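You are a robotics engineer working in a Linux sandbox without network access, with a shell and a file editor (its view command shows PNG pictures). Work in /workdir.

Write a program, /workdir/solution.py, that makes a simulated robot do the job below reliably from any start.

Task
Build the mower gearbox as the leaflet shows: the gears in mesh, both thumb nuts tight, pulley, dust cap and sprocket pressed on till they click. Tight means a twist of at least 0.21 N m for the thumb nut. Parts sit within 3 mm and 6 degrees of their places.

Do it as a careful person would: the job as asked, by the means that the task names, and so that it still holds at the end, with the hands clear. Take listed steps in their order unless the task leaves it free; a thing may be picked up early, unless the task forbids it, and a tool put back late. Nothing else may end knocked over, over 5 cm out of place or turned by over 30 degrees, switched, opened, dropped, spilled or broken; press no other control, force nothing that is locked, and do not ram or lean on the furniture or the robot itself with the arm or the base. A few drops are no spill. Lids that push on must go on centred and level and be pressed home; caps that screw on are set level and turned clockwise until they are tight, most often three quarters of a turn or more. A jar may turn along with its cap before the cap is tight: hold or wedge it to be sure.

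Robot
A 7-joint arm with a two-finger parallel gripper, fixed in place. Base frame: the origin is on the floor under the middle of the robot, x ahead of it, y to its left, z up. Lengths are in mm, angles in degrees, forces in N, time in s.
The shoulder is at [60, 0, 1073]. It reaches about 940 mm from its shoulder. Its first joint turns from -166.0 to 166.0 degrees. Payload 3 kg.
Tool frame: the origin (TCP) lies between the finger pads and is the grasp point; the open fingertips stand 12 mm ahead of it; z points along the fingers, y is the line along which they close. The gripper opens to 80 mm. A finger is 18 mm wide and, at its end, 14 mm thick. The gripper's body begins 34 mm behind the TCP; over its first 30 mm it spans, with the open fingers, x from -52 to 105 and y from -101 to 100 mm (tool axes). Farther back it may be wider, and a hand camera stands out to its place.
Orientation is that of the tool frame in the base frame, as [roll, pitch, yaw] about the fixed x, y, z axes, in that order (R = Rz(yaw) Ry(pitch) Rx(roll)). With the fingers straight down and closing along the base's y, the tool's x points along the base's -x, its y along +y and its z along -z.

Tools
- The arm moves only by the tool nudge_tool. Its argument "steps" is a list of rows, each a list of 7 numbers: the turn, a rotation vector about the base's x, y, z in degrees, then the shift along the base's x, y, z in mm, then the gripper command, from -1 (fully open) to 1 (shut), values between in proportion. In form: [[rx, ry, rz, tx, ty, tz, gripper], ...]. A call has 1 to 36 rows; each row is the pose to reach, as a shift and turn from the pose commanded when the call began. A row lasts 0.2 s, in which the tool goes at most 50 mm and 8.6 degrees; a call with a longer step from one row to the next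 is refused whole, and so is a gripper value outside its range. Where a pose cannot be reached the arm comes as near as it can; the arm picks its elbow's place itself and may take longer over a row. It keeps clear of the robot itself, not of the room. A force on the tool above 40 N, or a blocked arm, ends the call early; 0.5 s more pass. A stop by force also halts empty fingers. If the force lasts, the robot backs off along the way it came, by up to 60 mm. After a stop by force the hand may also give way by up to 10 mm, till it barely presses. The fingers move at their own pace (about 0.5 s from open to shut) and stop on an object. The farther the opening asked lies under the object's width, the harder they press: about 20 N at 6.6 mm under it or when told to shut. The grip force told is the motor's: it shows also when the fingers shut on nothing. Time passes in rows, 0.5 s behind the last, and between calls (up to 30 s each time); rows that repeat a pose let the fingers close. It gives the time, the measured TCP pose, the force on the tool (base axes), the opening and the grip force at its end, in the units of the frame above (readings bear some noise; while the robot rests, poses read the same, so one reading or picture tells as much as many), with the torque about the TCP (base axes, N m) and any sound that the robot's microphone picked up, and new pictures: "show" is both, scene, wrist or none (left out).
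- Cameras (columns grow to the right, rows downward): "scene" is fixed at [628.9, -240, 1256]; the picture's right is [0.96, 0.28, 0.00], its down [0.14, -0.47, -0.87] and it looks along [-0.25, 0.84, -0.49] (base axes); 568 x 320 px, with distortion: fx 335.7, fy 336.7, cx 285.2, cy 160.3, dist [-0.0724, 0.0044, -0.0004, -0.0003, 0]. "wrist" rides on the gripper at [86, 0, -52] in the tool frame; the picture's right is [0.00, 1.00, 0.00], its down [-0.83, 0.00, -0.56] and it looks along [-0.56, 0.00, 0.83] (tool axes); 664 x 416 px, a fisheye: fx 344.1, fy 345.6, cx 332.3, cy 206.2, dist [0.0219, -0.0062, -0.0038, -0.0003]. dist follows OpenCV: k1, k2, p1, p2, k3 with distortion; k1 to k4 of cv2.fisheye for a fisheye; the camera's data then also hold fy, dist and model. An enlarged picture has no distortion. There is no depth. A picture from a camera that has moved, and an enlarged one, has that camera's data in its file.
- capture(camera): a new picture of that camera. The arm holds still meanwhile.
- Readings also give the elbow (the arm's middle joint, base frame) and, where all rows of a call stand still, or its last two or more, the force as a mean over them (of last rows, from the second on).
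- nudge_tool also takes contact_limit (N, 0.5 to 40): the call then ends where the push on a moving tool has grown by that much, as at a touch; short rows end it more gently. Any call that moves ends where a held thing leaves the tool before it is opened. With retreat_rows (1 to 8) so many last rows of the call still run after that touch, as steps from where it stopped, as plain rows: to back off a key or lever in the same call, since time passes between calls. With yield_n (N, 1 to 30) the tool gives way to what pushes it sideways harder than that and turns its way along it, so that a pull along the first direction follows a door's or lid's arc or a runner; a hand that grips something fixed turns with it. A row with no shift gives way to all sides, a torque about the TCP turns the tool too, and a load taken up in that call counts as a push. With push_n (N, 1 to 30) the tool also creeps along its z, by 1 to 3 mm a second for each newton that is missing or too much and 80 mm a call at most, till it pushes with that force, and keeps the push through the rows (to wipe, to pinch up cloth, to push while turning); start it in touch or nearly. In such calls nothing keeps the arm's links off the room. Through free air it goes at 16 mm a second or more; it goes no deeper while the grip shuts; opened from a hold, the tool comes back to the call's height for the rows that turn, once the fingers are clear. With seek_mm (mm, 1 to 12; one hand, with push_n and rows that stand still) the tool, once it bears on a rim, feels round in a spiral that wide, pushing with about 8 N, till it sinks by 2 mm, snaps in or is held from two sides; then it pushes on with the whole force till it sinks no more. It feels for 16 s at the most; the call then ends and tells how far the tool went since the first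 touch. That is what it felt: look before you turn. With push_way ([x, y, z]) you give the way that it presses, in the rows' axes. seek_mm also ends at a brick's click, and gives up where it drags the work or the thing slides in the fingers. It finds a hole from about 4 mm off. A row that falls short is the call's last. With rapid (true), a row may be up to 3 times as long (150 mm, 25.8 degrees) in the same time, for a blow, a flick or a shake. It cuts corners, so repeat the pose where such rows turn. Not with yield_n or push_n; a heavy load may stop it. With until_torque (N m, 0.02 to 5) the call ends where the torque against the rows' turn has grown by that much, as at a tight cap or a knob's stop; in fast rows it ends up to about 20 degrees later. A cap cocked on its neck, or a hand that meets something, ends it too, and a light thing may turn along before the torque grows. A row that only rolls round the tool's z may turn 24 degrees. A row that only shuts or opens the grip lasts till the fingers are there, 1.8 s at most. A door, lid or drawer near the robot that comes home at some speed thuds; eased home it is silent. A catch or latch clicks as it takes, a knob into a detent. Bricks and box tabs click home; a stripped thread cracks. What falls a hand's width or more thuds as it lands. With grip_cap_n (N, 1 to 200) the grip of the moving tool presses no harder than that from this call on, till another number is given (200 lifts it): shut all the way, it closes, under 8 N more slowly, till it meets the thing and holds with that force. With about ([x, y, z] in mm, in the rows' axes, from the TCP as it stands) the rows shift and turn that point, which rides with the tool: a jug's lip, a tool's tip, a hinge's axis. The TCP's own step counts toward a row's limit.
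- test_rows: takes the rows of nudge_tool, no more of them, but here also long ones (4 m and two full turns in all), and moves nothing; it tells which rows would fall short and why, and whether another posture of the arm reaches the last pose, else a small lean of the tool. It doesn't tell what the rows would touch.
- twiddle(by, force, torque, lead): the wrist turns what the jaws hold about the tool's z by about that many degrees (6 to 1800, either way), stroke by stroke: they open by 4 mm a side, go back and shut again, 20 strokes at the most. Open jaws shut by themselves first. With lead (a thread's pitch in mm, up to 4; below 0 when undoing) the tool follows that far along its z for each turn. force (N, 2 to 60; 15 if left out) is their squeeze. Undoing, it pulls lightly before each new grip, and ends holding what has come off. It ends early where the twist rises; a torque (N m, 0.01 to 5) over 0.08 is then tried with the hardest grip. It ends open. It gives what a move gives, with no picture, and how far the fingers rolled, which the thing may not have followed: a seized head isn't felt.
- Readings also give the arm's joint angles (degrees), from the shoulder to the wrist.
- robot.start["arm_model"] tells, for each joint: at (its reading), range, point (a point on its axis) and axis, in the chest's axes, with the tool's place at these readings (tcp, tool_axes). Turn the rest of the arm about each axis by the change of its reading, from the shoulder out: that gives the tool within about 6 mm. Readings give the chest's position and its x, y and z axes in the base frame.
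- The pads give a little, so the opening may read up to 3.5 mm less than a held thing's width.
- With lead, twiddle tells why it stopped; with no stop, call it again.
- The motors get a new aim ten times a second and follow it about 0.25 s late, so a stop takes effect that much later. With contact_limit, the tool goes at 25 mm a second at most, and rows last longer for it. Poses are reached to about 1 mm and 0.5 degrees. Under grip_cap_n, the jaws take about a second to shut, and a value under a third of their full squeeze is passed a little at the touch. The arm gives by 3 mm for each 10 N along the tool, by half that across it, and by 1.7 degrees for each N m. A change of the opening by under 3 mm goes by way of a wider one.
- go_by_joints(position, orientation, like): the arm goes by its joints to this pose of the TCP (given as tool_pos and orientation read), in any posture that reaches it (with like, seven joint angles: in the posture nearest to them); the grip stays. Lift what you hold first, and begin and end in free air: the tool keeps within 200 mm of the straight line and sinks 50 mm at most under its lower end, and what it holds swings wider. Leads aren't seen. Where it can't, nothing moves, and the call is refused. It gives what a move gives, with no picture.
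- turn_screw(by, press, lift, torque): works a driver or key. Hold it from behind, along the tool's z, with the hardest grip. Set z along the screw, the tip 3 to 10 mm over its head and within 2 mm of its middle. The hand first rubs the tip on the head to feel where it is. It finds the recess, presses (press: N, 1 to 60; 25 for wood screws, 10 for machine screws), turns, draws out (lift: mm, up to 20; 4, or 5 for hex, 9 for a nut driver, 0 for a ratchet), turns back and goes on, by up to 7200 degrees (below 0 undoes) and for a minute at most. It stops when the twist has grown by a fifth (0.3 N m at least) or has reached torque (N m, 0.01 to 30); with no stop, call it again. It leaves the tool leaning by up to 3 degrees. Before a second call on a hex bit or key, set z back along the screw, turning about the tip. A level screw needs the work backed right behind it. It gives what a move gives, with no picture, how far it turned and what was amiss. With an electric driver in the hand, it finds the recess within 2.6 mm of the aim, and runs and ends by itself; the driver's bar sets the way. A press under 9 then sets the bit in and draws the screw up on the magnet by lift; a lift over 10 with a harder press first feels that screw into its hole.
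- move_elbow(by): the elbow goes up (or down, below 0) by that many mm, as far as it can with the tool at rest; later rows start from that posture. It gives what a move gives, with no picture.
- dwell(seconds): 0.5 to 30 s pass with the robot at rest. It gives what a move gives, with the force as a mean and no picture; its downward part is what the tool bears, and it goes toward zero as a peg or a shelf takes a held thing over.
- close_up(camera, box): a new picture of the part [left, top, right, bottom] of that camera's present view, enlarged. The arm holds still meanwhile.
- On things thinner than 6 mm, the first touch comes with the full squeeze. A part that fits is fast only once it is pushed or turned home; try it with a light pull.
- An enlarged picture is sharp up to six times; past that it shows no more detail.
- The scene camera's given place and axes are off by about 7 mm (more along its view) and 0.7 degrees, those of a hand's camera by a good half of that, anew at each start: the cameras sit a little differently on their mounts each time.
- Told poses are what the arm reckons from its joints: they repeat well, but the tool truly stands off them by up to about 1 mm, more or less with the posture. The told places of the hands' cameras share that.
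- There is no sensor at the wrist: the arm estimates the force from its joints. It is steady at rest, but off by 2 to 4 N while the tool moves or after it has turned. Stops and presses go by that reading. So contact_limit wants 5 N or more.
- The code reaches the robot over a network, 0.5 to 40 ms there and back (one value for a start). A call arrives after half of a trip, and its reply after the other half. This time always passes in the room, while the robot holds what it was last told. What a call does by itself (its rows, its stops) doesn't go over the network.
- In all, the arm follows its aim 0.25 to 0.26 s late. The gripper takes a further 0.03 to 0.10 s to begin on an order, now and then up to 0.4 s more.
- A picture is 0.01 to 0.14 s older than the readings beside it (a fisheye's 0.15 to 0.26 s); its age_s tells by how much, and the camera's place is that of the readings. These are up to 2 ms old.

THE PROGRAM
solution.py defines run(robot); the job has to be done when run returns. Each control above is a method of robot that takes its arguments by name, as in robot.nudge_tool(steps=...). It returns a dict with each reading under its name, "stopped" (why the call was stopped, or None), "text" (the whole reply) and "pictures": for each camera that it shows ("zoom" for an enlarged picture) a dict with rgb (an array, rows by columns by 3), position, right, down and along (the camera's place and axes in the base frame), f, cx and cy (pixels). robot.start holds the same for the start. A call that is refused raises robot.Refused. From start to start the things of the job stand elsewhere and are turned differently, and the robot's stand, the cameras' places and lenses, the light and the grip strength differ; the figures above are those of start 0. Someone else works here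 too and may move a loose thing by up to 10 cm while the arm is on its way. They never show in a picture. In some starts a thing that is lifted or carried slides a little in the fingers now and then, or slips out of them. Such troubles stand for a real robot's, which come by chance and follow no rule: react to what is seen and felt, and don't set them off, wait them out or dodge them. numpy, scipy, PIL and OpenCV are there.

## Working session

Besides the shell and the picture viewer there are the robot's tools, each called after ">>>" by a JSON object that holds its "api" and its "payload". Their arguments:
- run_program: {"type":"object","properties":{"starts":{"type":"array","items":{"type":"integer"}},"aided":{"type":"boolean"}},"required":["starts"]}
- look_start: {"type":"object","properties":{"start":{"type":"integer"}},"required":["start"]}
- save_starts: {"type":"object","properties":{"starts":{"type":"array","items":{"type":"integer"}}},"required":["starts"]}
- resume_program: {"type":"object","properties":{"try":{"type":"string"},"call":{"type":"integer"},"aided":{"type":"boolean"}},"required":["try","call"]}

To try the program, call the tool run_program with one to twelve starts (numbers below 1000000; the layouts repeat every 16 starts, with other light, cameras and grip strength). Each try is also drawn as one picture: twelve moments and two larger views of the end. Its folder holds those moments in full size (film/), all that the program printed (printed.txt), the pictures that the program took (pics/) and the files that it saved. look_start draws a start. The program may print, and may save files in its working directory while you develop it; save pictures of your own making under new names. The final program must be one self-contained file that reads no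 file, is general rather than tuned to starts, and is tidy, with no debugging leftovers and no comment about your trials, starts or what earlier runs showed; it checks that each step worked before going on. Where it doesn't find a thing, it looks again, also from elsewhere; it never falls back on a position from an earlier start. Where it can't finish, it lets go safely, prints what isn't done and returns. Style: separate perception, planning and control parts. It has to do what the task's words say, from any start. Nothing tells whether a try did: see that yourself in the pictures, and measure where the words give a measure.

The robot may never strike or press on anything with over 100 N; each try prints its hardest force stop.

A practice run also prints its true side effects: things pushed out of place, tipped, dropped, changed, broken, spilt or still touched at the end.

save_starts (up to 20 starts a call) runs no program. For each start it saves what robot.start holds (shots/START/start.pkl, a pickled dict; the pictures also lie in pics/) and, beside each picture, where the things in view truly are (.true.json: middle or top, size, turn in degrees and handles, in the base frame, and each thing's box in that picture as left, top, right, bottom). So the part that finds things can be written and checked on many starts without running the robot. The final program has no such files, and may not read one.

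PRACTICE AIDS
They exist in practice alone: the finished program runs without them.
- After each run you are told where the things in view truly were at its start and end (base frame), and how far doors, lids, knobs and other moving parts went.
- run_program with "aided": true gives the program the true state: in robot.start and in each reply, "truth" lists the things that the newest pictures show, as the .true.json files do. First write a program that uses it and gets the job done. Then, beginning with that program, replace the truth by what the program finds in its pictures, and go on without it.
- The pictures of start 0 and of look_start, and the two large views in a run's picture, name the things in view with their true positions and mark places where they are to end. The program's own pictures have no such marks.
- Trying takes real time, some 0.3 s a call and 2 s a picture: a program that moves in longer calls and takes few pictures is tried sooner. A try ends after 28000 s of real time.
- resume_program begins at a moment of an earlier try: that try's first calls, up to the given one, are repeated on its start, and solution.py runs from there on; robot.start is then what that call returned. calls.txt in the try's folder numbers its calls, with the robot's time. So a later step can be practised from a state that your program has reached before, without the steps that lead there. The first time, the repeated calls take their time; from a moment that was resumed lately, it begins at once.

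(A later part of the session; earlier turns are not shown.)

```bash
cd /workdir && cat src/a_math.py src/b_models.py
```

```text
"""Builds the mower gearbox of the leaflet.

The file has five parts: geometry, the models of the parts, perception, planning
and control. Lengths are in mm, forces in N and angles in radians unless a name
or a call of the robot says degrees. A pose is a 4 x 4 matrix.
"""
import itertools
from dataclasses import dataclass, field

import cv2
import numpy as np
from scipy import ndimage
from scipy.spatial.transform import Rotation

cv2.setNumThreads(1)

# =============================================================================
# Geometry
# =============================================================================

DEG = np.pi / 180
EX, EY, UP = np.eye(3)


def unit(v):
    v = np.asarray(v, float)
    return v / np.maximum(np.linalg.norm(v, axis=-1, keepdims=True), 1e-12)


def turn(vector):
    """The rotation matrix of a rotation vector (or of many)."""
    return Rotation.from_rotvec(vector).as_matrix()


def turn_vector(matrix):
    return Rotation.from_matrix(matrix).as_rotvec()


def pose_of(rotation=np.eye(3), position=(0, 0, 0)):
    """A pose (or many) from rotation and position."""
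    rotation, position = np.asarray(rotation, float), np.asarray(position, float)
    pose = np.zeros(np.broadcast_shapes(rotation.shape[:-2], position.shape[:-1]) + (4, 4))
    pose[..., :3, :3], pose[..., :3, 3], pose[..., 3, 3] = rotation, position, 1
    return pose


def inverse(pose):
    return np.linalg.inv(pose)


def carry(pose, points):
    """Points given in a pose's frame, in the frame that the pose is given in."""
    points = np.asarray(points, float)
    if points.ndim == 1:
        return pose[..., :3, :3] @ points + pose[..., :3, 3]
    return points @ np.swapaxes(pose[..., :3, :3], -1, -2) + pose[..., None, :3, 3]


def shifted(pose, by):
    return pose_of(pose[..., :3, :3], pose[..., :3, 3] + by)


def turned(pose, vector, about):
    """The pose turned by a rotation vector about a point."""
    rotation = turn(vector)
    return pose_of(rotation, about - rotation @ about) @ pose


def swing(a, b):
    """The shortest rotation vector that takes direction a to direction b."""
    normal = np.cross(a, b)
    if np.linalg.norm(normal) < 1e-9:
        normal = np.cross(a, EX if abs(a[0]) < 0.9 else EY)
    return unit(normal) * angle_between(a, b)


def angle_between(a, b):
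    return np.arccos(np.clip(np.sum(unit(a) * unit(b), axis=-1), -1, 1))


def wrapped(angle, period=2 * np.pi):
    return (angle + period / 2) % period - period / 2


def heading_of(vector):
    return np.arctan2(vector[..., 1], vector[..., 0])


def level(heading):
    """The horizontal unit vector of a heading."""
    return np.stack([np.cos(heading), np.sin(heading), np.zeros_like(heading)], axis=-1)


def tool_rotation(heading, lean=0.0):
    """Fingers down with the camera toward `heading`; a positive lean lifts the camera."""
    return turn(np.multiply.outer(heading, UP)) @ np.diag([1.0, -1, -1]) @ turn(np.multiply.outer(lean, EY))


@dataclass
class Solid:
    """A box, or with `round` a cylinder along z, about the middle of its pose."""

    pose: np.ndarray
    half: np.ndarray
    round: bool = False

    @classmethod
    def box(cls, x, y, z):
        spans = np.array([x, y, z], float)
        return cls(pose_of(position=spans.mean(1)), np.ptp(spans, axis=1) / 2)

    @classmethod
    def cylinder(cls, radius, z, at=(0, 0)):
        return cls(pose_of(position=[*at, np.mean(z)]), np.array([radius, radius, np.ptp(z) / 2]), True)

    def moved(self, pose):
        return Solid(pose @ self.pose, self.half, self.round)

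    def crossing(self, points, directions):
        """How far along each ray it enters and leaves; entry lies past exit at a miss."""
        rotation = self.pose[:3, :3]
        p, d = (points - self.pose[:3, 3]) @ rotation, directions @ rotation + 1e-9
        near, far = (-np.sign(d) * self.half - p) / d, (np.sign(d) * self.half - p) / d
        if not self.round:
            return near.max(-1), far.min(-1)
        a = d[..., 0] ** 2 + d[..., 1] ** 2
        b = (p[..., 0] * d[..., 0] + p[..., 1] * d[..., 1]) / a
        square = b * b - (p[..., 0] ** 2 + p[..., 1] ** 2 - self.half[0] ** 2) / a
        root = np.sign(square) * np.sqrt(np.abs(square))
        return np.maximum(near[..., 2], -b - root), np.minimum(far[..., 2], -b + root)

    def distance(self, points):
        """Signed distance of points from its surface."""
        p = (points - self.pose[:3, 3]) @ self.pose[:3, :3]
        if self.round:
            over = np.stack([np.hypot(p[..., 0], p[..., 1]), np.abs(p[..., 2])], -1) - self.half[1:]
        else:
            over = np.abs(p) - self.half
        return np.linalg.norm(np.maximum(over, 0), axis=-1) + np.minimum(over.max(-1), 0)

    def skin(self, pitch):
        """Points on its surface, about `pitch` apart."""
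        x, y, z = (np.linspace(-h, h, int(np.ceil(2 * h / pitch)) + 1) for h in self.half)
        if self.round:
            rings = [(self.half[0], h) for h in z]
            rings += [(r, h) for r in np.arange(0.1, self.half[0], pitch) for h in (z[0], z[-1])]
            points = np.vstack([np.c_[circle(r, pitch), np.full(len(circle(r, pitch)), h)] for r, h in rings])
        else:
            points = np.stack(np.meshgrid(x, y, z), -1).reshape(-1, 3)
            points = points[np.isclose(np.abs(points), self.half).any(1)]
        return carry(self.pose, points)


def circle(radius, pitch):
    """Points round a circle, anticlockwise."""
    angles = np.linspace(0, 2 * np.pi, 4 * int(np.ceil(np.pi * radius / pitch / 2)), endpoint=False)
    return radius * level(angles)[:, :2]


def rounded_rectangle(half_x, half_y, radius):
    corners = [(1, 1), (-1, 1), (-1, -1), (1, -1)]
    arcs = [radius * level(np.linspace(0, np.pi / 2, 7) + k * np.pi / 2)[:, :2]
            + np.multiply(corner, (half_x - radius, half_y - radius)) for k, corner in enumerate(corners)]
    return np.vstack(arcs)


def hidden(points, eye, solids, depth=1.6):
    """Which points have more than `depth` of a solid between themselves and the eye."""
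    directions = unit(eye - points)
    result = np.zeros(directions.shape[:-1], bool)
    for solid in solids:
        enter, leave = solid.crossing(points, directions)
        result |= leave - np.maximum(enter, 0) > depth
    return result


class Outline:
    """The edges by which a thing shows in a picture, as points about `pitch` apart."""

    def __init__(self, solids, pitch):
        self.solids, self.pitch = solids, pitch
        self.creases = np.zeros((0, 4, 3))       # place, direction, the two faces' normals
        self.walls = np.zeros((0, 5))            # centre x and y, radius, height, side

    def add_loop(self, polygon, z, normals=((1, 0), (0, 1))):
        """A closed crease round an anticlockwise polygon; its faces' normals are (outward, up)."""
        closed = np.vstack([polygon, polygon[:1]])
        run = np.r_[0, np.cumsum(np.linalg.norm(np.diff(closed, axis=0), axis=1))]
        count = max(8, int(run[-1] / self.pitch))
        at = (np.arange(count) + 0.5) * run[-1] / count
        places = np.c_[np.interp(at, run, closed[:, 0]), np.interp(at, run, closed[:, 1]), np.full(count, z)]
        along = unit(np.c_[np.diff(closed, axis=0), np.zeros(len(polygon))])[np.searchsorted(run, at) - 1]
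        faces = [out * np.cross(along, UP) + up * UP for out, up in normals]
        self.creases = np.concatenate([self.creases, np.stack([places, along, *faces], 1)])

    def add_turned(self, profile, chamfers, at=(0, 0), skip=()):
        """A turned body from its corners (radius, height, chamfer), from the foot up the outside."""
        corners = []
        for before, (r, z, cut), after in zip(profile[-1:] + profile[:-1], profile, profile[1:] + profile[:1]):
            ways = [unit(np.subtract(other[:2], (r, z))) for other in (before, after)]
            corners += [(r, z) + cut * way for way in ways] if cut and chamfers else [np.array([r, z], float)]
        for before, corner, after in zip(corners[-1:] + corners[:-1], corners, corners[1:] + corners[:1]):
            if corner[0] == 0 or corner[0] in skip:
                continue
            ways = [unit(corner - before), unit(after - corner)]
            self.add_loop(circle(corner[0], 0.3) + at, corner[1], [(way[1], -way[0]) for way in ways])
            if ways[1][1] > 0.999 and after[1] - corner[1] > 3:
                count = int(np.ceil((after[1] - corner[1]) / self.pitch))
                heights = corner[1] + (np.arange(count) + 0.5) * (after[1] - corner[1]) / count
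                self.walls = np.vstack([self.walls] + [(*at, corner[0], z, side) for z in heights for side in (-1, 1)])

    def seen_from(self, eyes):
        """For each eye (in the thing's frame): the points, their directions and which are in sight."""
        eyes = eyes[:, None]
        places, along, one, other = np.moveaxis(self.creases, 1, 0)
        toward = eyes - places
        facing = np.maximum((toward * one).sum(-1), (toward * other).sum(-1)) > 0
        centres = np.c_[self.walls[:, :2], self.walls[:, 3]]
        offset = eyes - centres
        ratio = self.walls[:, 2] / np.maximum(np.hypot(offset[..., 0], offset[..., 1]), 1e-6)
        flanks = centres + self.walls[:, 2:3] * level(heading_of(offset) + self.walls[:, 4] * np.arccos(ratio.clip(0, 1)))
        points = np.concatenate([np.broadcast_to(places, toward.shape), flanks], 1)
        directions = np.vstack([along, np.tile(UP, (len(centres), 1))])
        in_sight = np.concatenate([facing, ratio < 0.5], 1) & ~hidden(points, eyes, self.solids)
        return points, directions, in_sight


# =============================================================================
# Models: the hand, the work place and the parts
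# =============================================================================

CAMERA_PLACE = np.array([86.0, 0, -52])
CAMERA_SLANT = 34 * DEG
FULL_OPENING = 80.0
FINGER_REACH = 12.0

HAND_BODY = [
    Solid.box((-22, 22), (-103, 103), (-60, -34)),
    Solid.box((-32, 32), (-104, 104), (-112, -60)),
    Solid.box((-53, -25), (-17, 17), (-86, -42)),
    Solid(pose_of(turn(-CAMERA_SLANT * EY), (94, 0, -63)), np.array([15.0, 16, 13])),
    Solid.cylinder(48, (-250, -112)),
]


def finger_solids(opening):
    steps = [(14, 9.5, (-5, FINGER_REACH)), (20, 10, (-14, -5)), (27, 11, (-34, -14))]
    return [Solid.box((-wide, wide), sorted([side * opening / 2, side * (opening / 2 + thick)]), z)
            for side in (-1, 1) for thick, wide, z in steps]


# The bench frame: its origin is on the board under the middle of the gearbox's base,
# x runs from the BELT end to the CHAIN end and y away from the bridge plate's rests.
TABLE_Z = -14.0
TABLE_EDGE_Y = -255.0
BOARD = Solid.box((-360, 360), (-205, 105), (TABLE_Z, 0))
BASE_TOP = 22.0
STUD_TOP = 82.0
BORE_XS = (-45.0, 0.0, 45.0)
STUD_XS = (-100.0, 100.0)
BRIDGE_REST = np.array([0.0, -150, 12])
BASE_SOLIDS = [Solid.box((-127, 127), (-41, 41), (0, 8)), Solid.box((-118, 118), (-22, 22), (8, BASE_TOP))] + [
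    Solid.cylinder(5, (BASE_TOP, STUD_TOP), (x, 0)) for x in STUD_XS]
FIXTURES = [BOARD, *BASE_SOLIDS, Solid.box((-96, 96), (-51, 51), (0, 7)), Solid.box((-138, 138), (-24, 24), (0, 7))]
FIXTURES += [Solid.box((x - 15, x + 15), (-100, -70), (0, 4)) for x in range(-140, 141, 56)]
FIXTURES += [Solid.box((x - 4, x + 4), (-172, -128), (0, 12)) for x in (-72, 72)]
FIXTURES += [Solid.box((x - 16, x + 16), (y - 16, y + 16), (0, 13)) for x, y in ((-200, 30), (-280, 10), (-245, -90))]


def base_outline(pitch):
    outline = Outline(BASE_SOLIDS, pitch)
    outline.add_loop(rounded_rectangle(127, 41, 10), 8)
    outline.add_loop(rounded_rectangle(118, 22, 12), BASE_TOP)
    outline.pitch = pitch / 2
    for x in BORE_XS:
        outline.add_loop(circle(9.6, 0.3) + (x, 0), BASE_TOP, ((0, 1), (0, 1)))
    for x in STUD_XS:
        outline.add_turned([(0, BASE_TOP, 0), (5, BASE_TOP, 0), (5, STUD_TOP, 1), (0, STUD_TOP, 0)], True, (x, 0))
    return outline


@dataclass
class Gear:
    """A ring of teeth; `flank` is half a tooth as (radius, half its width) from root to tip."""

    teeth: int
    flank: list
    z: tuple

    @property
    def period(self):
        return 2 * np.pi / self.teeth

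    def polygon(self):
        radius, half = np.array(self.flank, float).T
        radii, angles = np.r_[radius, radius[::-1]], np.r_[-half / radius, (half / radius)[::-1]]
        return np.vstack([radii[:, None] * level(angles + k * self.period)[:, :2] for k in range(self.teeth)])


class Kind:
    """A kind of turned part; its z points up as it sits in the gearbox, from its foot."""

    def __init__(self, name, colour, profile, grips, gears=(), ends_alike=False):
        self.name, self.colour, self.grips, self.gears, self.ends_alike = name, colour, grips, gears, ends_alike
        self.height = max(z for _, z, _ in profile)
        self.middle = UP * self.height / 2
        cores = [Solid.cylinder(min(r0, r1), (z0, z1))
                 for (r0, z0, _), (r1, z1, _) in zip(profile, profile[1:]) if z1 > z0]
        self.cores = cores
        self.solids = cores + [Solid.cylinder(gear.flank[-1][0], gear.z) for gear in gears]
        self.radius = max(solid.half[0] for solid in self.solids)
        self.size = np.hypot(self.radius, self.height / 2)
        self.period = max((gear.period for gear in gears), default=0.0)
        self.rough, self.fine = Outline(cores, 2.0), Outline(cores, 1.2)
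        for outline in (self.rough, self.fine):
            outline.add_turned(profile, outline is self.fine, skip=[gear.flank[0][0] for gear in gears])
            for gear in gears:
                outline.add_loop(gear.polygon(), gear.z[0], ((0, -1), (0, -1)))
                outline.add_loop(gear.polygon(), gear.z[1], ((0, 1), (0, 1)))


def shaft_profile(*body):
    return [(0, 0, 0), (6, 0, 1.5), (6, 14, 0), *body, (6, 46, 0), (6, 84, 1.5), (0, 84, 0)]


SMALL_FLANK = [(11.9, 1.3), (14.0, 1.7), (15.5, 1.4), (17.4, 0.5)]
LARGE_FLANK = [(26.9, 1.9), (28.5, 1.9), (30.0, 1.55), (32.3, 0.6)]
SPROCKET_FLANK = [(19.6, 5.1), (20.0, 3.6), (21.2, 2.3), (23.0, 1.7), (25.2, 1.9)]

BUSH = Kind("bush", "brass", [(6.25, 0, 0.8), (9, 0, 0.8), (9, 10, 0), (13, 10, 0.5), (13, 18, 0.8), (6.25, 18, 0.8)],
            grips=[(26, 10, 18), (18, 0, 10)])
PILLAR = Kind("pillar", "grey", [(5.5, 0, 0.8), (10, 0, 0.8), (10, 40, 0.8), (5.5, 40, 0.8)],
              grips=[(20, 0, 40)], ends_alike=True)
NUT = Kind("thumb nut", "grey", [(5.4, 0, 0.8), (9, 0, 0.6), (9, 7, 0), (14, 7, 1), (14, 20, 1), (5.4, 20, 0.9)],
           grips=[(28, 7, 20)])
CAP = Kind("dust cap", "red", [(0, 16, 0), (6.2, 16, 0), (6.2, 0, 0.8), (10, 0, 0.6), (10, 20, 1), (0, 20, 0)],
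           grips=[(20, 0, 20)])
PULLEY = Kind("pulley", "yellow",
              [(0, 16, 0), (6.2, 16, 0), (6.2, 0, 0.8), (12, 0, 0), (12, 2, 0), (25, 2, 0.5), (25, 4.5, 0), (17, 9, 0),
               (17, 11, 0), (25, 15.5, 0), (25, 18, 0.5), (12, 18, 0), (12, 20, 1), (0, 20, 0)], grips=[(50, 2, 18)])
SPROCKET = Kind("sprocket", "grey",
                [(0, 16, 0), (6.2, 16, 0), (6.2, 0, 0.8), (12, 0, 0.6), (12, 9, 0), (19.6, 9, 0), (19.6, 17, 0),
                 (12, 17, 0), (12, 20, 0.8), (0, 20, 0)], grips=[(50, 9, 17)], gears=[Gear(12, SPROCKET_FLANK, (9, 17))])
PINION = Kind("pinion shaft", "grey",
              shaft_profile((9, 14, 0), (9, 15, 0), (11.9, 15, 0), (11.9, 28, 0), (9, 28, 0), (9, 46, 0.8)),
              grips=[(12, 47, 84)], gears=[Gear(12, SMALL_FLANK, (15, 28))])
DOUBLE = Kind("double gear shaft", "grey",
              shaft_profile((9, 14, 0), (9, 15, 0), (26.9, 15, 0), (26.9, 28, 0), (11.9, 28, 0), (11.9, 44, 0),
                            (9, 44, 0), (9, 46, 0.8)),
              grips=[(12, 47, 84)], gears=[Gear(24, LARGE_FLANK, (15, 28)), Gear(12, SMALL_FLANK, (28, 44))])
LARGE = Kind("large gear shaft", "grey",
             shaft_profile((9, 14, 0), (9, 31, 0), (26.9, 31, 0), (26.9, 44, 0), (9, 44, 0), (9, 46, 0.8)),
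             grips=[(12, 47, 84)], gears=[Gear(24, LARGE_FLANK, (31, 44))])
```

```bash
cd /workdir && cat src/c1_views.py src/d1_kin.py build.py off.py
```

```text
# =============================================================================
# Perception
# =============================================================================

def ramp(value, low, high):
    return np.clip((value - low) / (high - low), 0, 1)


def tones_of(rgb):
    """Log brightness, and the logs of red and of blue over green."""
    logs = np.log(rgb.astype(np.float32) + 12)
    return np.stack([logs.mean(-1), logs[..., 0] - logs[..., 1], logs[..., 2] - logs[..., 1]], -1)


def lookup(image, pixels):
    """The image's values at these pixels (any shape, column and row last); zero outside."""
    flat = np.asarray(pixels, np.float32).reshape(-1, 2)
    padded = np.pad(flat, ((0, -len(flat) % 512), (0, 0))).reshape(-1, 512, 2)
    values = cv2.remap(image, padded, None, cv2.INTER_LINEAR)
    return values.reshape(-1, *image.shape[2:])[:len(flat)].reshape(np.shape(pixels)[:-1] + image.shape[2:])


@dataclass
class View:
    """A picture without distortion, its camera's pose, and the fingers that stand in it."""

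    rgb: np.ndarray
    camera: np.ndarray
    lens: np.ndarray
    fingers: list = field(default_factory=list)

    @classmethod
    def of(cls, picture, fingers=()):
        axes = Rotation.from_matrix(np.array([picture["right"], picture["down"], picture["along"]]).T).as_matrix()
        lens = np.array([[picture["f"], 0, picture["cx"]], [0, picture["f"], picture["cy"]], [0, 0, 1]])
        return cls(np.ascontiguousarray(picture["rgb"]), pose_of(axes, picture["position"]), lens, list(fingers))

    @property
    def eye(self):
        return self.camera[:3, 3]

    def project(self, points):
        rays = (points - self.eye) @ (self.camera[:3, :3] @ self.lens.T)
        return rays[..., :2] / np.maximum(rays[..., 2:], 1e-3)

    def covers(self, points, border=2):
        pixels = self.project(points)
        return ((pixels >= border) & (pixels < np.array(self.rgb.shape[1::-1]) - 1 - border)).all(-1)

    def shows(self, points, blockers=()):
        return self.covers(points) & ~hidden(points, self.eye, [*self.fingers, *blockers])

    def grain_at(self, point):
        """The size of a pixel at a point."""
        return (point - self.eye) @ self.camera[:3, 2] / self.lens[0, 0]


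def timber_and_paint(view):
    """How much each pixel looks like the wooden board, and like the green castings."""
    _, red, blue = np.moveaxis(tones_of(view.rgb), -1, 0)
    timber = ramp(red - blue, 0.15, 0.35) * ramp(red, -0.03, 0.03)
    paint = ramp(-red, 0.15, 0.3) * ramp(-blue, 0.08, 0.2)
    return np.dstack([timber, paint])


def bench_pattern(points):
    """The weights of timber and paint that speak for the bench, at points of the bench frame."""
    x, y = points[..., 0], points[..., 1]
    base, bridge = (abs(x) < 127) & (abs(y) < 41), (abs(x) < 115) & (abs(y - BRIDGE_REST[1]) < 20)
    board, around = (abs(x) < 360) & (abs(y + 50) < 155), (abs(x) < 400) & (abs(y + 50) < 195)
    timber = np.select([base | bridge, board, around], [-1, 1, -1], 0)
    paint = np.select([base, bridge, around], [6, 3, -1], 0)
    return np.stack([timber, paint], -1).astype(np.float32)


def find_bench(views, heights):
    """The bench frame to about 15 mm from the colours of board and base, and how sure that is (0 to 1)."""
    pitch, span = 10.0, 1400.0
    masks = [timber_and_paint(view) for view in views]

    def colours_at(points):
        seen = sum(view.covers(points) for view in views)
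        return sum(lookup(mask, view.project(points)) for view, mask in zip(views, masks)) / np.maximum(seen, 1)[..., None]

    def grid(half, step):
        axis = np.arange(-half, half + 1, step)
        return np.stack([*np.meshgrid(axis, axis), np.zeros((len(axis),) * 2)], -1)

    def frame_of(x, y, z, heading):
        return pose_of(turn(heading * UP), (x, y, z))

    best, guess = -np.inf, None
    for height in heights:
        plan = colours_at(grid(span, pitch) + height * UP).astype(np.float32)
        for heading in np.arange(0, 360, 6) * DEG:
            match = cv2.matchTemplate(plan, bench_pattern(grid(480, pitch) @ turn(heading * UP)), cv2.TM_CCORR)
            _, value, _, corner = cv2.minMaxLoc(match)
            if value > best:
                best, guess = value, np.array([*(np.array(corner) * pitch - span + 480), height, heading])
    probes = grid(400, 7.0).reshape(-1, 3)
    probes, weights = probes[bench_pattern(probes).any(1)], bench_pattern(probes)[bench_pattern(probes).any(1)]
    probes[weights[:, 1] > 0, 2] = 15

    def agreement(state):
        return (colours_at(carry(frame_of(*state), probes)) * weights).sum() / weights.clip(0).sum()

    moves = np.vstack([np.zeros(4), np.eye(4), -np.eye(4)]) * [1, 1, 1, 0.004]
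    for step in np.repeat([8, 4, 2, 1], 8):
        guess = max(guess + step * moves, key=agreement)
    return frame_of(*guess), agreement(guess)


# =============================================================================
# Planning
# =============================================================================

class Kinematics:
    """Where the arm's links are at given joint angles, and the angles for a pose of the tool."""

    REST = np.radians([0, 20, 0, 110, 0, 65, 0])
    STIFFNESS = np.array([0, 0, 1, 0, 0.1, 0, 0])
    MARGIN = np.radians([5, 5, 5, 6, 5, 6, 8])

    def __init__(self, start):
        model = start["arm_model"]
        chest = pose_of(np.array(start["chest axes"]).T, start["chest position"])
        self.at = np.radians(model["at"])
        self.low, self.high = np.radians(model["range"]).T + [self.MARGIN, -self.MARGIN]
        self.points = carry(chest, model["point"])
        self.axes = unit(np.array(model["axis"]) @ chest[:3, :3].T)
        self.tool = pose_of(Rotation.from_euler("xyz", start["orientation"], degrees=True).as_matrix(),
                            start["tool_pos"])
        self.shoulder = self.points[0]

    def forward(self, angles):
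        """For rows of joint angles: the tool's poses, and a point on each joint's axis and that axis."""
        chain, points, axes = np.tile(np.eye(4), (len(angles), 1, 1)), [], []
        for point, axis, angle in zip(self.points, self.axes, (angles - self.at).T):
            points.append(carry(chain, point))
            axes.append(chain[:, :3, :3] @ axis)
            rotation = turn(np.outer(angle, axis))
            chain = chain @ pose_of(rotation, point - rotation @ point)
        return chain @ self.tool, np.stack(points, 1), np.stack(axes, 1)

    def solve(self, poses, seed=None):
        """Elbow-up joint angles for each pose, and whether they reach it."""
        if seed is None:
            angles = np.tile(self.REST, (len(poses), 1))
            angles[:, 0] = heading_of(poses[:, :3, 3] - 150 * poses[:, :3, 2] - self.shoulder)
            middle = (self.low[6] + self.high[6]) / 2
            roll = angles[:, 0] - heading_of(poses[:, :3, 1]) + np.pi / 2
            angles[:, 6] = middle + wrapped(roll - middle)
        else:
            angles = np.array(np.broadcast_to(seed, (len(poses), 7)))
        for step in range(30):
            tool, points, axes = self.forward(angles)
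            error = np.c_[(poses[:, :3, 3] - tool[:, :3, 3]) / 300,
                          turn_vector(poses[:, :3, :3] @ np.swapaxes(tool[:, :3, :3], 1, 2))]
            jacobian = np.concatenate([np.cross(axes, tool[:, None, :3, 3] - points) / 300, axes], axis=2)
            pull = self.STIFFNESS * (self.REST - angles) * (0.3 if step < 18 and seed is None else 0)
            wanted = error - np.einsum("nji,nj->ni", jacobian, pull)
            pinned = (angles <= self.low) | (angles >= self.high)
            free = jacobian * np.where(pinned, 0.02 if step % 3 else 1, 1)[..., None]
            normal = np.swapaxes(free, 1, 2) @ jacobian + 2e-3 * np.eye(6)
            change = pull + (free @ np.linalg.solve(normal, wanted[..., None]))[..., 0]
            change /= np.maximum(1, np.abs(change).max(1, keepdims=True) / 0.4)
            angles = np.clip(angles + change, self.low, self.high)
        reached = (np.linalg.norm(error[:, :3], axis=1) < 1 / 300) & (np.linalg.norm(error[:, 3:], axis=1) < 0.3 * DEG)
        return angles, reached & (angles[:, 3] > 36 * DEG)

import glob,sys
src=''.join(open(f).read() for f in sorted(glob.glob('/workdir/src/*.py')))
import re
src=re.sub(r'\n{4,}','\n\n\n',src).rstrip()+'\n'
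open('/workdir/core.py','w').write(src)
if len(sys.argv)>1:
    open('/workdir/solution.py','w').write(src+(open(sys.argv[1]).read() if sys.argv[1]!='final' else ''))
from core import *
import pickle,json,time,glob
np.set_printoptions(suppress=True,precision=2,linewidth=200)
def undist(p):
    K=np.array([[p['f'],0,p['cx']],[0,p['fy'],p['cy']],[0,0,1]]); h,w=p['rgb'].shape[:2]; p=dict(p)
    if p['model']=='fisheye':
        N=np.array([[220,0,332],[0,220,208],[0,0,1.]]); m=cv2.fisheye.initUndistortRectifyMap(K,p['dist'],np.eye(3),N,(w,h),cv2.CV_32FC1)
    else:
        N=K.copy(); N[1,1]=N[0,0]; m=cv2.initUndistortRectifyMap(K,p['dist'],np.eye(3),N,(w,h),cv2.CV_32FC1)
    p.update(rgb=cv2.remap(p['rgb'],*m,cv2.INTER_LINEAR),f=N[0,0],cx=N[0,2],cy=N[1,2]); return View.of(p)
def true_bench(s):
    th=[t for c in ('scene','wrist') for t in json.load(open(f'/workdir/shots/{s%16}/pics/000_{c}.true.json'))['things']]
    b=[t for t in th if t['name']=='bridge plate'][0]; R=turn(UP*b['yaw']*DEG); o=np.array(b['centre'])+150*R[:,1]; o[2]=754
    return pose_of(R,o)
```

```bash
cd /workdir && cat solution.py | tail -80; cat base0.py; ls v shots/1 shots/1/pics; cat shots/1/pics/000_scene.true.json | head -c 3000
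```

```text
# =============================================================================

class Kinematics:
    """Where the arm's links are at given joint angles, and the angles for a pose of the tool."""

    REST = np.radians([0, 20, 0, 110, 0, 65, 0])
    STIFFNESS = np.array([0, 0, 1, 0, 0.1, 0, 0])
    MARGIN = np.radians([5, 5, 5, 6, 5, 6, 8])

    def __init__(self, start):
        model = start["arm_model"]
        chest = pose_of(np.array(start["chest axes"]).T, start["chest position"])
        self.at = np.radians(model["at"])
        self.low, self.high = np.radians(model["range"]).T + [self.MARGIN, -self.MARGIN]
        self.points = carry(chest, model["point"])
        self.axes = unit(np.array(model["axis"]) @ chest[:3, :3].T)
        self.tool = pose_of(Rotation.from_euler("xyz", start["orientation"], degrees=True).as_matrix(),
                            start["tool_pos"])
        self.shoulder = self.points[0]

    def forward(self, angles):
        """For rows of joint angles: the tool's poses, and a point on each joint's axis and that axis."""
        chain, points, axes = np.tile(np.eye(4), (len(angles), 1, 1)), [], []
        for point, axis, angle in zip(self.points, self.axes, (angles - self.at).T):
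            points.append(carry(chain, point))
            axes.append(chain[:, :3, :3] @ axis)
            rotation = turn(np.outer(angle, axis))
            chain = chain @ pose_of(rotation, point - rotation @ point)
        return chain @ self.tool, np.stack(points, 1), np.stack(axes, 1)

    def solve(self, poses, seed=None):
        """Elbow-up joint angles for each pose, and whether they reach it."""
        if seed is None:
            angles = np.tile(self.REST, (len(poses), 1))
            angles[:, 0] = heading_of(poses[:, :3, 3] - 150 * poses[:, :3, 2] - self.shoulder)
            middle = (self.low[6] + self.high[6]) / 2
            roll = angles[:, 0] - heading_of(poses[:, :3, 1]) + np.pi / 2
            angles[:, 6] = middle + wrapped(roll - middle)
        else:
            angles = np.array(np.broadcast_to(seed, (len(poses), 7)))
        for step in range(30):
            tool, points, axes = self.forward(angles)
            error = np.c_[(poses[:, :3, 3] - tool[:, :3, 3]) / 300,
                          turn_vector(poses[:, :3, :3] @ np.swapaxes(tool[:, :3, :3], 1, 2))]
            jacobian = np.concatenate([np.cross(axes, tool[:, None, :3, 3] - points) / 300, axes], axis=2)
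            pull = self.STIFFNESS * (self.REST - angles) * (0.3 if step < 18 and seed is None else 0)
            wanted = error - np.einsum("nji,nj->ni", jacobian, pull)
            pinned = (angles <= self.low) | (angles >= self.high)
            free = jacobian * np.where(pinned, 0.02 if step % 3 else 1, 1)[..., None]
            normal = np.swapaxes(free, 1, 2) @ jacobian + 2e-3 * np.eye(6)
            change = pull + (free @ np.linalg.solve(normal, wanted[..., None]))[..., 0]
            change /= np.maximum(1, np.abs(change).max(1, keepdims=True) / 0.4)
            angles = np.clip(angles + change, self.low, self.high)
        reached = (np.linalg.norm(error[:, :3], axis=1) < 1 / 300) & (np.linalg.norm(error[:, 3:], axis=1) < 0.3 * DEG)
        return angles, reached & (angles[:, 3] > 36 * DEG)

import time,pickle
CAM=np.array([86.,0,-52]); CAM_AXIS=unit([-0.56,0,0.83])
def run(robot):
    K=Kinematics(robot.start); log=[]; out=open('log.txt','w')
    b=[t for t in robot.start['truth'] if t['name']=='bridge plate'][0]; R=turn(UP*b['yaw']*DEG); o=np.array(b['centre'])+150*R[:,1]; o[2]=754
    B=pose_of(R,o); yaw=b['yaw']*DEG; truth={}
    def look(tag,xy,heading,slant,dist,half=160,row=160,z=0):
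        tgt=carry(B,[*xy,z]); cands=[]
        for dh in (0,15,-15,30,-30,45,-45):
            h=yaw+(heading+dh)*DEG; s=slant*DEG
            cam=tgt+dist*(level(np.array(h))*np.sin(s)+UP*np.cos(s))
            Rt=tool_rotation(h,(34-(206-row)/6-slant)*DEG); cands.append(pose_of(Rt,cam-Rt@CAM))
        q,ok=K.solve(np.array(cands)); i=np.argmax(ok); P=cands[i]; t=time.time(); t0=log[-1][1]['time'] if log else 0
        r=robot.go_by_joints(position=P[:3,3].tolist(),orientation=Rotation.from_matrix(P[:3,:3]).as_euler('xyz',degrees=True).tolist(),like=np.degrees(q[i]).tolist())
        z=robot.close_up(camera='wrist',box=[332-half,row-half,332+half,row+half])
        print(tag,i,ok.any(),P[:3,3].round(1),r['tool_pos'],np.degrees(q[i]).round(),r['joint angles'],round(r['time']-t0,1),round(time.time()-t,1),r['stopped'],file=out)
        for th in z['truth']: truth[th['name'],tuple(th['centre'])]=th
        log.append((tag,{k:v for k,v in r.items() if k!='truth'},z['pictures']['zoom']))
    for h,s in [(-90,12),(-170,28),(-130,40),(-50,40),(-10,28)]: look('cal',(0,0),h,s,270,z=22)
    for x in (300,100,-100,-300): look('A',(x,70),-90,14,330)
    for x in (-300,-100,100,300): look('A',(x,-150),-90,14,330)
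    for x in (300,100): look('B',(x,-40),-160,36,380)
    for x in (-100,-300): look('B',(x,-40),-20,36,380)
    pickle.dump(dict(log=log,truth=list(truth.values()),B=B),open('log.pkl','wb'))
import numpy as np, cv2, pickle
from scipy.spatial.transform import Rotation as Rot
def sv(name, p):
    cv2.imwrite(name+'.png', p['rgb'][:,:,::-1])
def rpy(o): return Rot.from_euler('xyz', o, degrees=True).as_matrix()
def down(yaw, lean=0):
    # tool x points (towards camera) at heading yaw ; lean tilts the fingers away from the camera side
    return Rot.from_euler('z', yaw, degrees=True).as_matrix() @ np.diag([1.,-1,-1]) @ Rot.from_euler('y', -lean, degrees=True).as_matrix()
CAMP=np.array([86.,0,-52]); CAMA=np.array([-0.56,0,0.83]); CAMA/=np.linalg.norm(CAMA)
class Arm:
    def __init__(s, robot):
        s.r=robot; s.last=robot.start; s.p=np.array(robot.start['tool_pos'],float); s.R=rpy(robot.start['orientation']); s.g=-1
        s.cam=robot.start['pictures'].get('wrist')
    def go(s,p=None,R=None,g=None,step=40,rstep=7,hold=0,**kw):
        p=s.p if p is None else np.array(p,float); R=s.R if R is None else R; g=s.g if g is None else g
        rv=Rot.from_matrix(R@s.R.T).as_rotvec(degrees=True); d=p-s.p
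        n=int(max(1,np.ceil(np.linalg.norm(d)/step),np.ceil(np.linalg.norm(rv)/rstep)))
        rows=[[*(rv*i/n),*(d*i/n),g] for i in range(1,n+1)]+[[*rv,*d,g]]*hold
        r=s.r.nudge_tool(steps=[[float(x) for x in w] for w in rows],**kw)
        s.p=p; s.R=R; s.g=g; s.last=r
        return r
    def zoom(s,pt,half,name=None):
        R=rpy(s.last['orientation']); p=np.array(s.last['tool_pos'])
        c=p+R@CAMP; a=R@CAMA; ri=R[:,1]; dn=np.cross(a,ri)
        v=np.array(pt)-c; x,y,z=v@ri,v@dn,v@a
        th=np.arctan2(np.hypot(x,y),z); k=344.1*th/max(np.hypot(x,y),1e-9)
        u,w=332+x*k,208+y*k
        r=s.r.close_up(camera='wrist',box=[int(u-half),int(w-half),int(u+half),int(w+half)])
        z=r['pictures']['zoom']
        print(name,r['text'],{k:(v if k!='rgb' else v.shape) for k,v in z.items()})
        if name: sv(name,z)
        return z
shots/1:
pics
start.pkl

shots/1/pics:
000_scene.json
000_scene.png
000_scene.true.json
000_wrist.json
000_wrist.png
000_wrist.true.json

v:
hand.py
leaf.png
m1.png
m2.png
o1.png
poses5.pkl
scenes_a.png
scenes_b.png
{"time_s": 0.0, "things": [{"name": "flanged bush", "centre": [379.0, 158.0, 749.0], "size": [26.0, 26.0, 18.0], "yaw": -78.0, "tilt": 0, "foot_top_z": [740.0, 758.0], "box": [242, 177, 251, 187]}, {"name": "flanged bush", "centre": [763.0, 271.0, 749.0], "size": [26.0, 26.0, 18.0], "yaw": -123.0, "tilt": 0, "foot_top_z": [740.0, 758.0]}, {"name": "flanged bush", "centre": [547.0, 311.0, 763.0], "size": [26.0, 26.0, 18.0], "yaw": -138.0, "tilt": 0, "foot_top_z": [754.0, 772.0], "box": [295, 148, 304, 156]}, {"name": "flanged bush", "centre": [388.0, -140.0, 749.0], "size": [26.0, 26.0, 18.0], "yaw": -106.0, "tilt": 0, "foot_top_z": [740.0, 758.0], "box": [245, 246, 259, 259]}, {"name": "flanged bush", "centre": [736.0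, 72.0, 751.0], "size": [26.0, 26.0, 18.0], "yaw": 152.0, "tilt": 13, "foot_top_z": [738.0, 763.0], "box": [378, 186, 387, 195]}, {"name": "flanged bush", "centre": [735.0, -161.0, 751.0], "size": [26.0, 26.0, 18.0], "yaw": 41.0, "tilt": 73, "foot_top_z": [734.0, 769.0], "box": [414, 240, 427, 253]}, {"name": "pinion shaft", "centre": [737.0, 196.0, 782.0], "size": [35.0, 35.0, 84.0], "yaw": -58.0, "tilt": 0, "foot_top_z": [740.0, 824.0], "box": [364, 146, 376, 173]}, {"name": "double gear shaft", "centre": [627.0, 545.0, 777.0], "size": [64.0, 64.0, 84.0], "yaw": 124.0, "tilt": 34, "foot_top_z": [718.0, 837.0], "box": [304, 111, 321, 132]}, {"name": "large gear shaft", "centre": [530.0, 385.0, 796.0], "size": [64.0, 64.0, 84.0], "yaw": -90.0, "tilt": 0, "foot_top_z": [754.0, 838.0], "box": [282, 122, 301, 142]}, {"name": "pillar", "centre": [528.0, -214.0, 774.0], "size": [20.0, 19.0, 40.0], "yaw": -151.0, "tilt": 0, "foot_top_z": [754.0, 794.0], "box": [323, 253, 335, 276]}, {"name": "pillar", "centre": [739.0, 28.0, 760.0], "size": [20.0, 19.0, 40.0], "yaw": 69.0, "tilt": 0, "foot_top_z": [740.0, 780.0], "box": [386, 188, 396, 206]}, {"name": "bridge plate", "centre": [470.0, 140.0, 771.0], "size": [230.0, 40.0, 10.0], "yaw": -90.0, "tilt": 0, "foot_top_z": [766.0, 776.0], "box": [270, 157, 292, 201]}, {"name": "thumb nut", "centre": [447.0, -155.0, 764.0], "size": [28.0, 28.0, 20.0], "yaw": 146.0, "tilt": 0, "foot_top_z": [754.0, 774.0], "box": [275, 242, 289, 258]}, {"name": "thumb nut", "centre": [764.0, -31.0, 750.0], "size": [28.0, 28.0, 20.0], "yaw": -77.0, "tilt": 0, "foot_top_z": [740.0, 760.0], "box": [402, 206, 415, 218]}, {"name": "belt pulley", "centre": [530.0, -75.0, 764.0], "size": [50.0, 49.0, 20.0], "yaw": -90.0, "tilt": 0, "foot_top_z": [754.0, 774.0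], "box": [305, 215, 328, 234]}, {"name": "dust cap", "centre": [440.0, -79.0, 764.0], "size": [20.0, 20.0, 20.0], "yaw": 102.0, "tilt": 0, "foot_top_z": [754.0, 774.0], "box": [271, 222, 280, 234]}]}
```

View /workdir/start0/pics/000_scene.png

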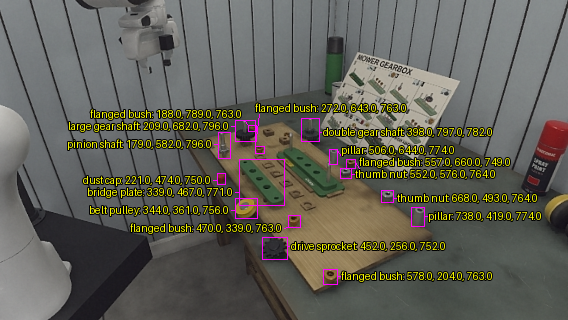

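View /workdir/start0/pics/000_wrist.png

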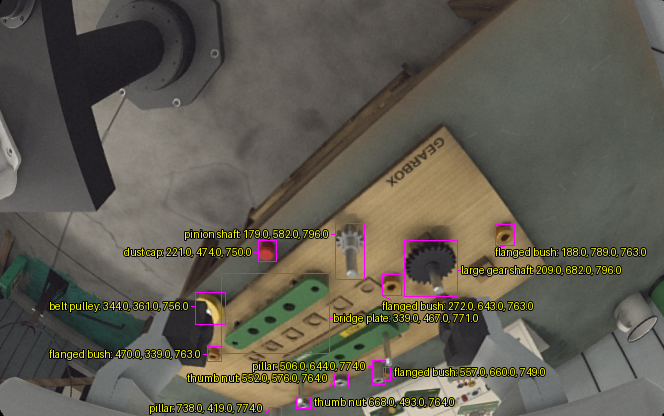

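```bash
cd /workdir && cat mont.py; ls runs/008_start1/pics | head -50; python3 -c "
import pickle,cv2,numpy as np
d=pickle.load(open('runs/008_start1/log.pkl','rb'))
ims=[l[2]['rgb'][:,:,::-1] for l in d['log']]
ims=[cv2.resize(ims[i],(500,500),interpolation=cv2.INTER_AREA) for i in (0,2,5,8,9,12)]
cv2.imwrite('v/m1.png',np.vstack([np.hstack(ims[:3]),np.hstack(ims[3:])]))
print(d['log'][0][1]['text'])
"; cat runs/008_start1/log.txt
```

```text
import sys,cv2,numpy as np
out,cols,size=sys.argv[1],int(sys.argv[2]),int(sys.argv[3])
ims=[]
for f in sys.argv[4:]:
    im=cv2.imread(f); s=size/im.shape[1]
    im=cv2.resize(im,None,fx=s,fy=s,interpolation=cv2.INTER_AREA)
    cv2.putText(im,f.split('/')[-1][:-4],(4,16),0,0.5,(0,255,255),1); ims.append(im)
h=max(i.shape[0] for i in ims)
ims=[cv2.copyMakeBorder(i,0,h-i.shape[0],0,size-i.shape[1],0) for i in ims]
while len(ims)%cols: ims.append(ims[0]*0)
cv2.imwrite(out,np.vstack([np.hstack(ims[i:i+cols]) for i in range(0,len(ims),cols)]))
000_scene.json
000_scene.png
000_wrist.json
000_wrist.png
002_zoom.json
002_zoom.png
004_zoom.json
004_zoom.png
007_zoom.json
007_zoom.png
009_zoom.json
009_zoom.png
012_zoom.json
012_zoom.png
014_zoom.json
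014_zoom.png
016_zoom.json
016_zoom.png
019_zoom.json
019_zoom.png
021_zoom.json
021_zoom.png
024_zoom.json
024_zoom.png
026_zoom.json
026_zoom.png
028_zoom.json
028_zoom.png
031_zoom.json
031_zoom.png
033_zoom.json
033_zoom.png
036_zoom.json
036_zoom.png
039_zoom.json
039_zoom.png
041_zoom.json
041_zoom.png
time: 1.8
tool_pos: [634.4, 140.3, 968.7]
orientation: [-179.9, -14.4, 179.8]
ft_force: [0.3, -0.5, -0.4]
moment: [-0.07, -0.22, -0.25]
grip_width: 80.0
grip_force: 0.0
joint angles: [11.6, 21.3, 1.4, 102.8, 2.8, 69.9, 11.8]
elbow: [247.1, 39.9, 1337.1]
chest position: [0.1, 0.1, 1072.9]
chest axes: [[1.0, 0.0001, 0.0], [-0.0001, 1.0, 0.0], [0.0, 0.0, 1.0]]
cal 0 True [634.3 140.  968.4] [634.4, 140.3, 968.7] [ 13.  21.   0. 103.   3.  70.  11.] [11.6, 21.3, 1.4, 102.8, 2.8, 69.9, 11.8] 1.8 3.7 None
cal 0 True [613.2 178.7 964.9] [612.6, 179.0, 965.4] [ 18.  13.  -0. 118.  -2.  49. 100.] [21.6, 12.8, -3.4, 118.3, -1.5, 49.3, 99.5] 2.8 3.4 None
cal 0 True [560.5 189.9 952.6] [560.1, 190.2, 952.8] [ 23.   5.  -1. 133. -20.  37.  79.] [24.2, 5.0, -1.2, 133.0, -20.3, 37.3, 78.7] 1.3 2.5 None
cal 0 True [560.5  90.1 952.6] [561.1, 89.7, 952.4] [ 10.  -0.   0. 142.  15.  27. -43.] [12.5, -0.4, -2.8, 142.4, 15.6, 26.8, -43.2] 3.6 4.0 None
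cal 0 True [613.2 101.3 964.9] [612.7, 101.4, 965.0] [ 10.  10.   0. 123.   2.  47. -71.] [11.8, 9.5, -1.8, 123.2, 2.5, 46.7, -71.9] 1.4 2.5 None
A 0 True [ 683.1 -160.  1005. ] [682.7, -160.4, 1005.0] [-13.  27.  -0.  88.  -3.  76. -13.] [-13.1, 27.1, -0.7, 88.5, -2.6, 76.3, -13.0] 2.1 2.9 None
A 0 True [ 683.1   40.  1005. ] [683.1, 40.9, 1005.3] [ 3. 24.  0. 93.  1. 75.  3.] [3.3, 23.8, 0.3, 93.5, 0.6, 74.8, 3.4] 1.3 2.0 None
A 0 True [ 683.1  240.  1005. ] [682.5, 239.3, 1005.4] [20. 32.  0. 81.  4. 79. 19.] [19.0, 31.5, 1.1, 81.5, 3.8, 78.4, 18.9] 1.9 3.2 None
A 4 True [ 684.   443.5 1005. ] [683.4, 443.3, 1005.5] [32. 55.  1. 43. 10. 88. 62.] [31.9, 54.5, 1.6, 43.6, 9.3, 87.7, 62.1] 1.8 2.5 None
A 0 True [ 463.1  440.  1005. ] [463.4, 440.1, 1005.0] [ 45.  17.   0. 105.   9.  67.  41.] [43.6, 16.8, 1.6, 104.7, 8.9, 67.5, 41.1] 3.2 3.5 None
A 0 True [ 463.1  240.  1005. ] [463.1, 240.7, 1005.1] [ 29.  -3.   0. 130.   7.  63.  25.] [33.5, -2.8, -4.7, 130.3, 6.3, 63.5, 25.6] 2.3 2.5 None
A 0 True [ 463.1   40.  1005. ] [463.2, 40.6, 1005.0] [  5. -13.  -0. 141.   1.  64.   5.] [5.8, -12.7, -0.5, 141.1, 1.3, 63.9, 4.6] 1.4 2.3 None
A 0 True [ 463.1 -160.  1005. ] [462.7, -159.3, 1005.3] [-20.  -8.   0. 137.  -5.  63. -18.] [-18.9, -8.4, -1.1, 136.6, -4.7, 63.6, -17.4] 1.4 2.5 None
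B 0 True [ 535.6  -38.  1024.6] [535.7, -38.0, 1024.7] [ -2. -10.   0. 139. -12.  49.  76.] [-4.9, -10.3, 2.8, 138.6, -11.4, 48.7, 75.0] 3.7 3.2 None
B 0 True [ 535.6  162.  1024.6] [536.1, 161.3, 1024.5] [ 22.  -4.  -0. 131. -12.  54.  99.] [18.2, -4.3, 3.2, 130.9, -11.7, 54.2, 98.4] 2.2 2.7 None
B 0 True [ 535.6  118.  1024.6] [535.5, 118.0, 1024.3] [ 12.  -9.  -0. 138.  11.  47. -66.] [16.4, -8.8, -4.5, 137.4, 10.4, 46.9, -64.8] 5.3 4.2 None
B 0 True [ 535.6  318.  1024.6] [535.0, 318.3, 1024.5] [ 32.   3.   0. 124.   8.  45. -43.] [25.6, 3.5, 7.0, 123.5, 7.7, 45.8, -42.3] 1.5 2.4 None
```

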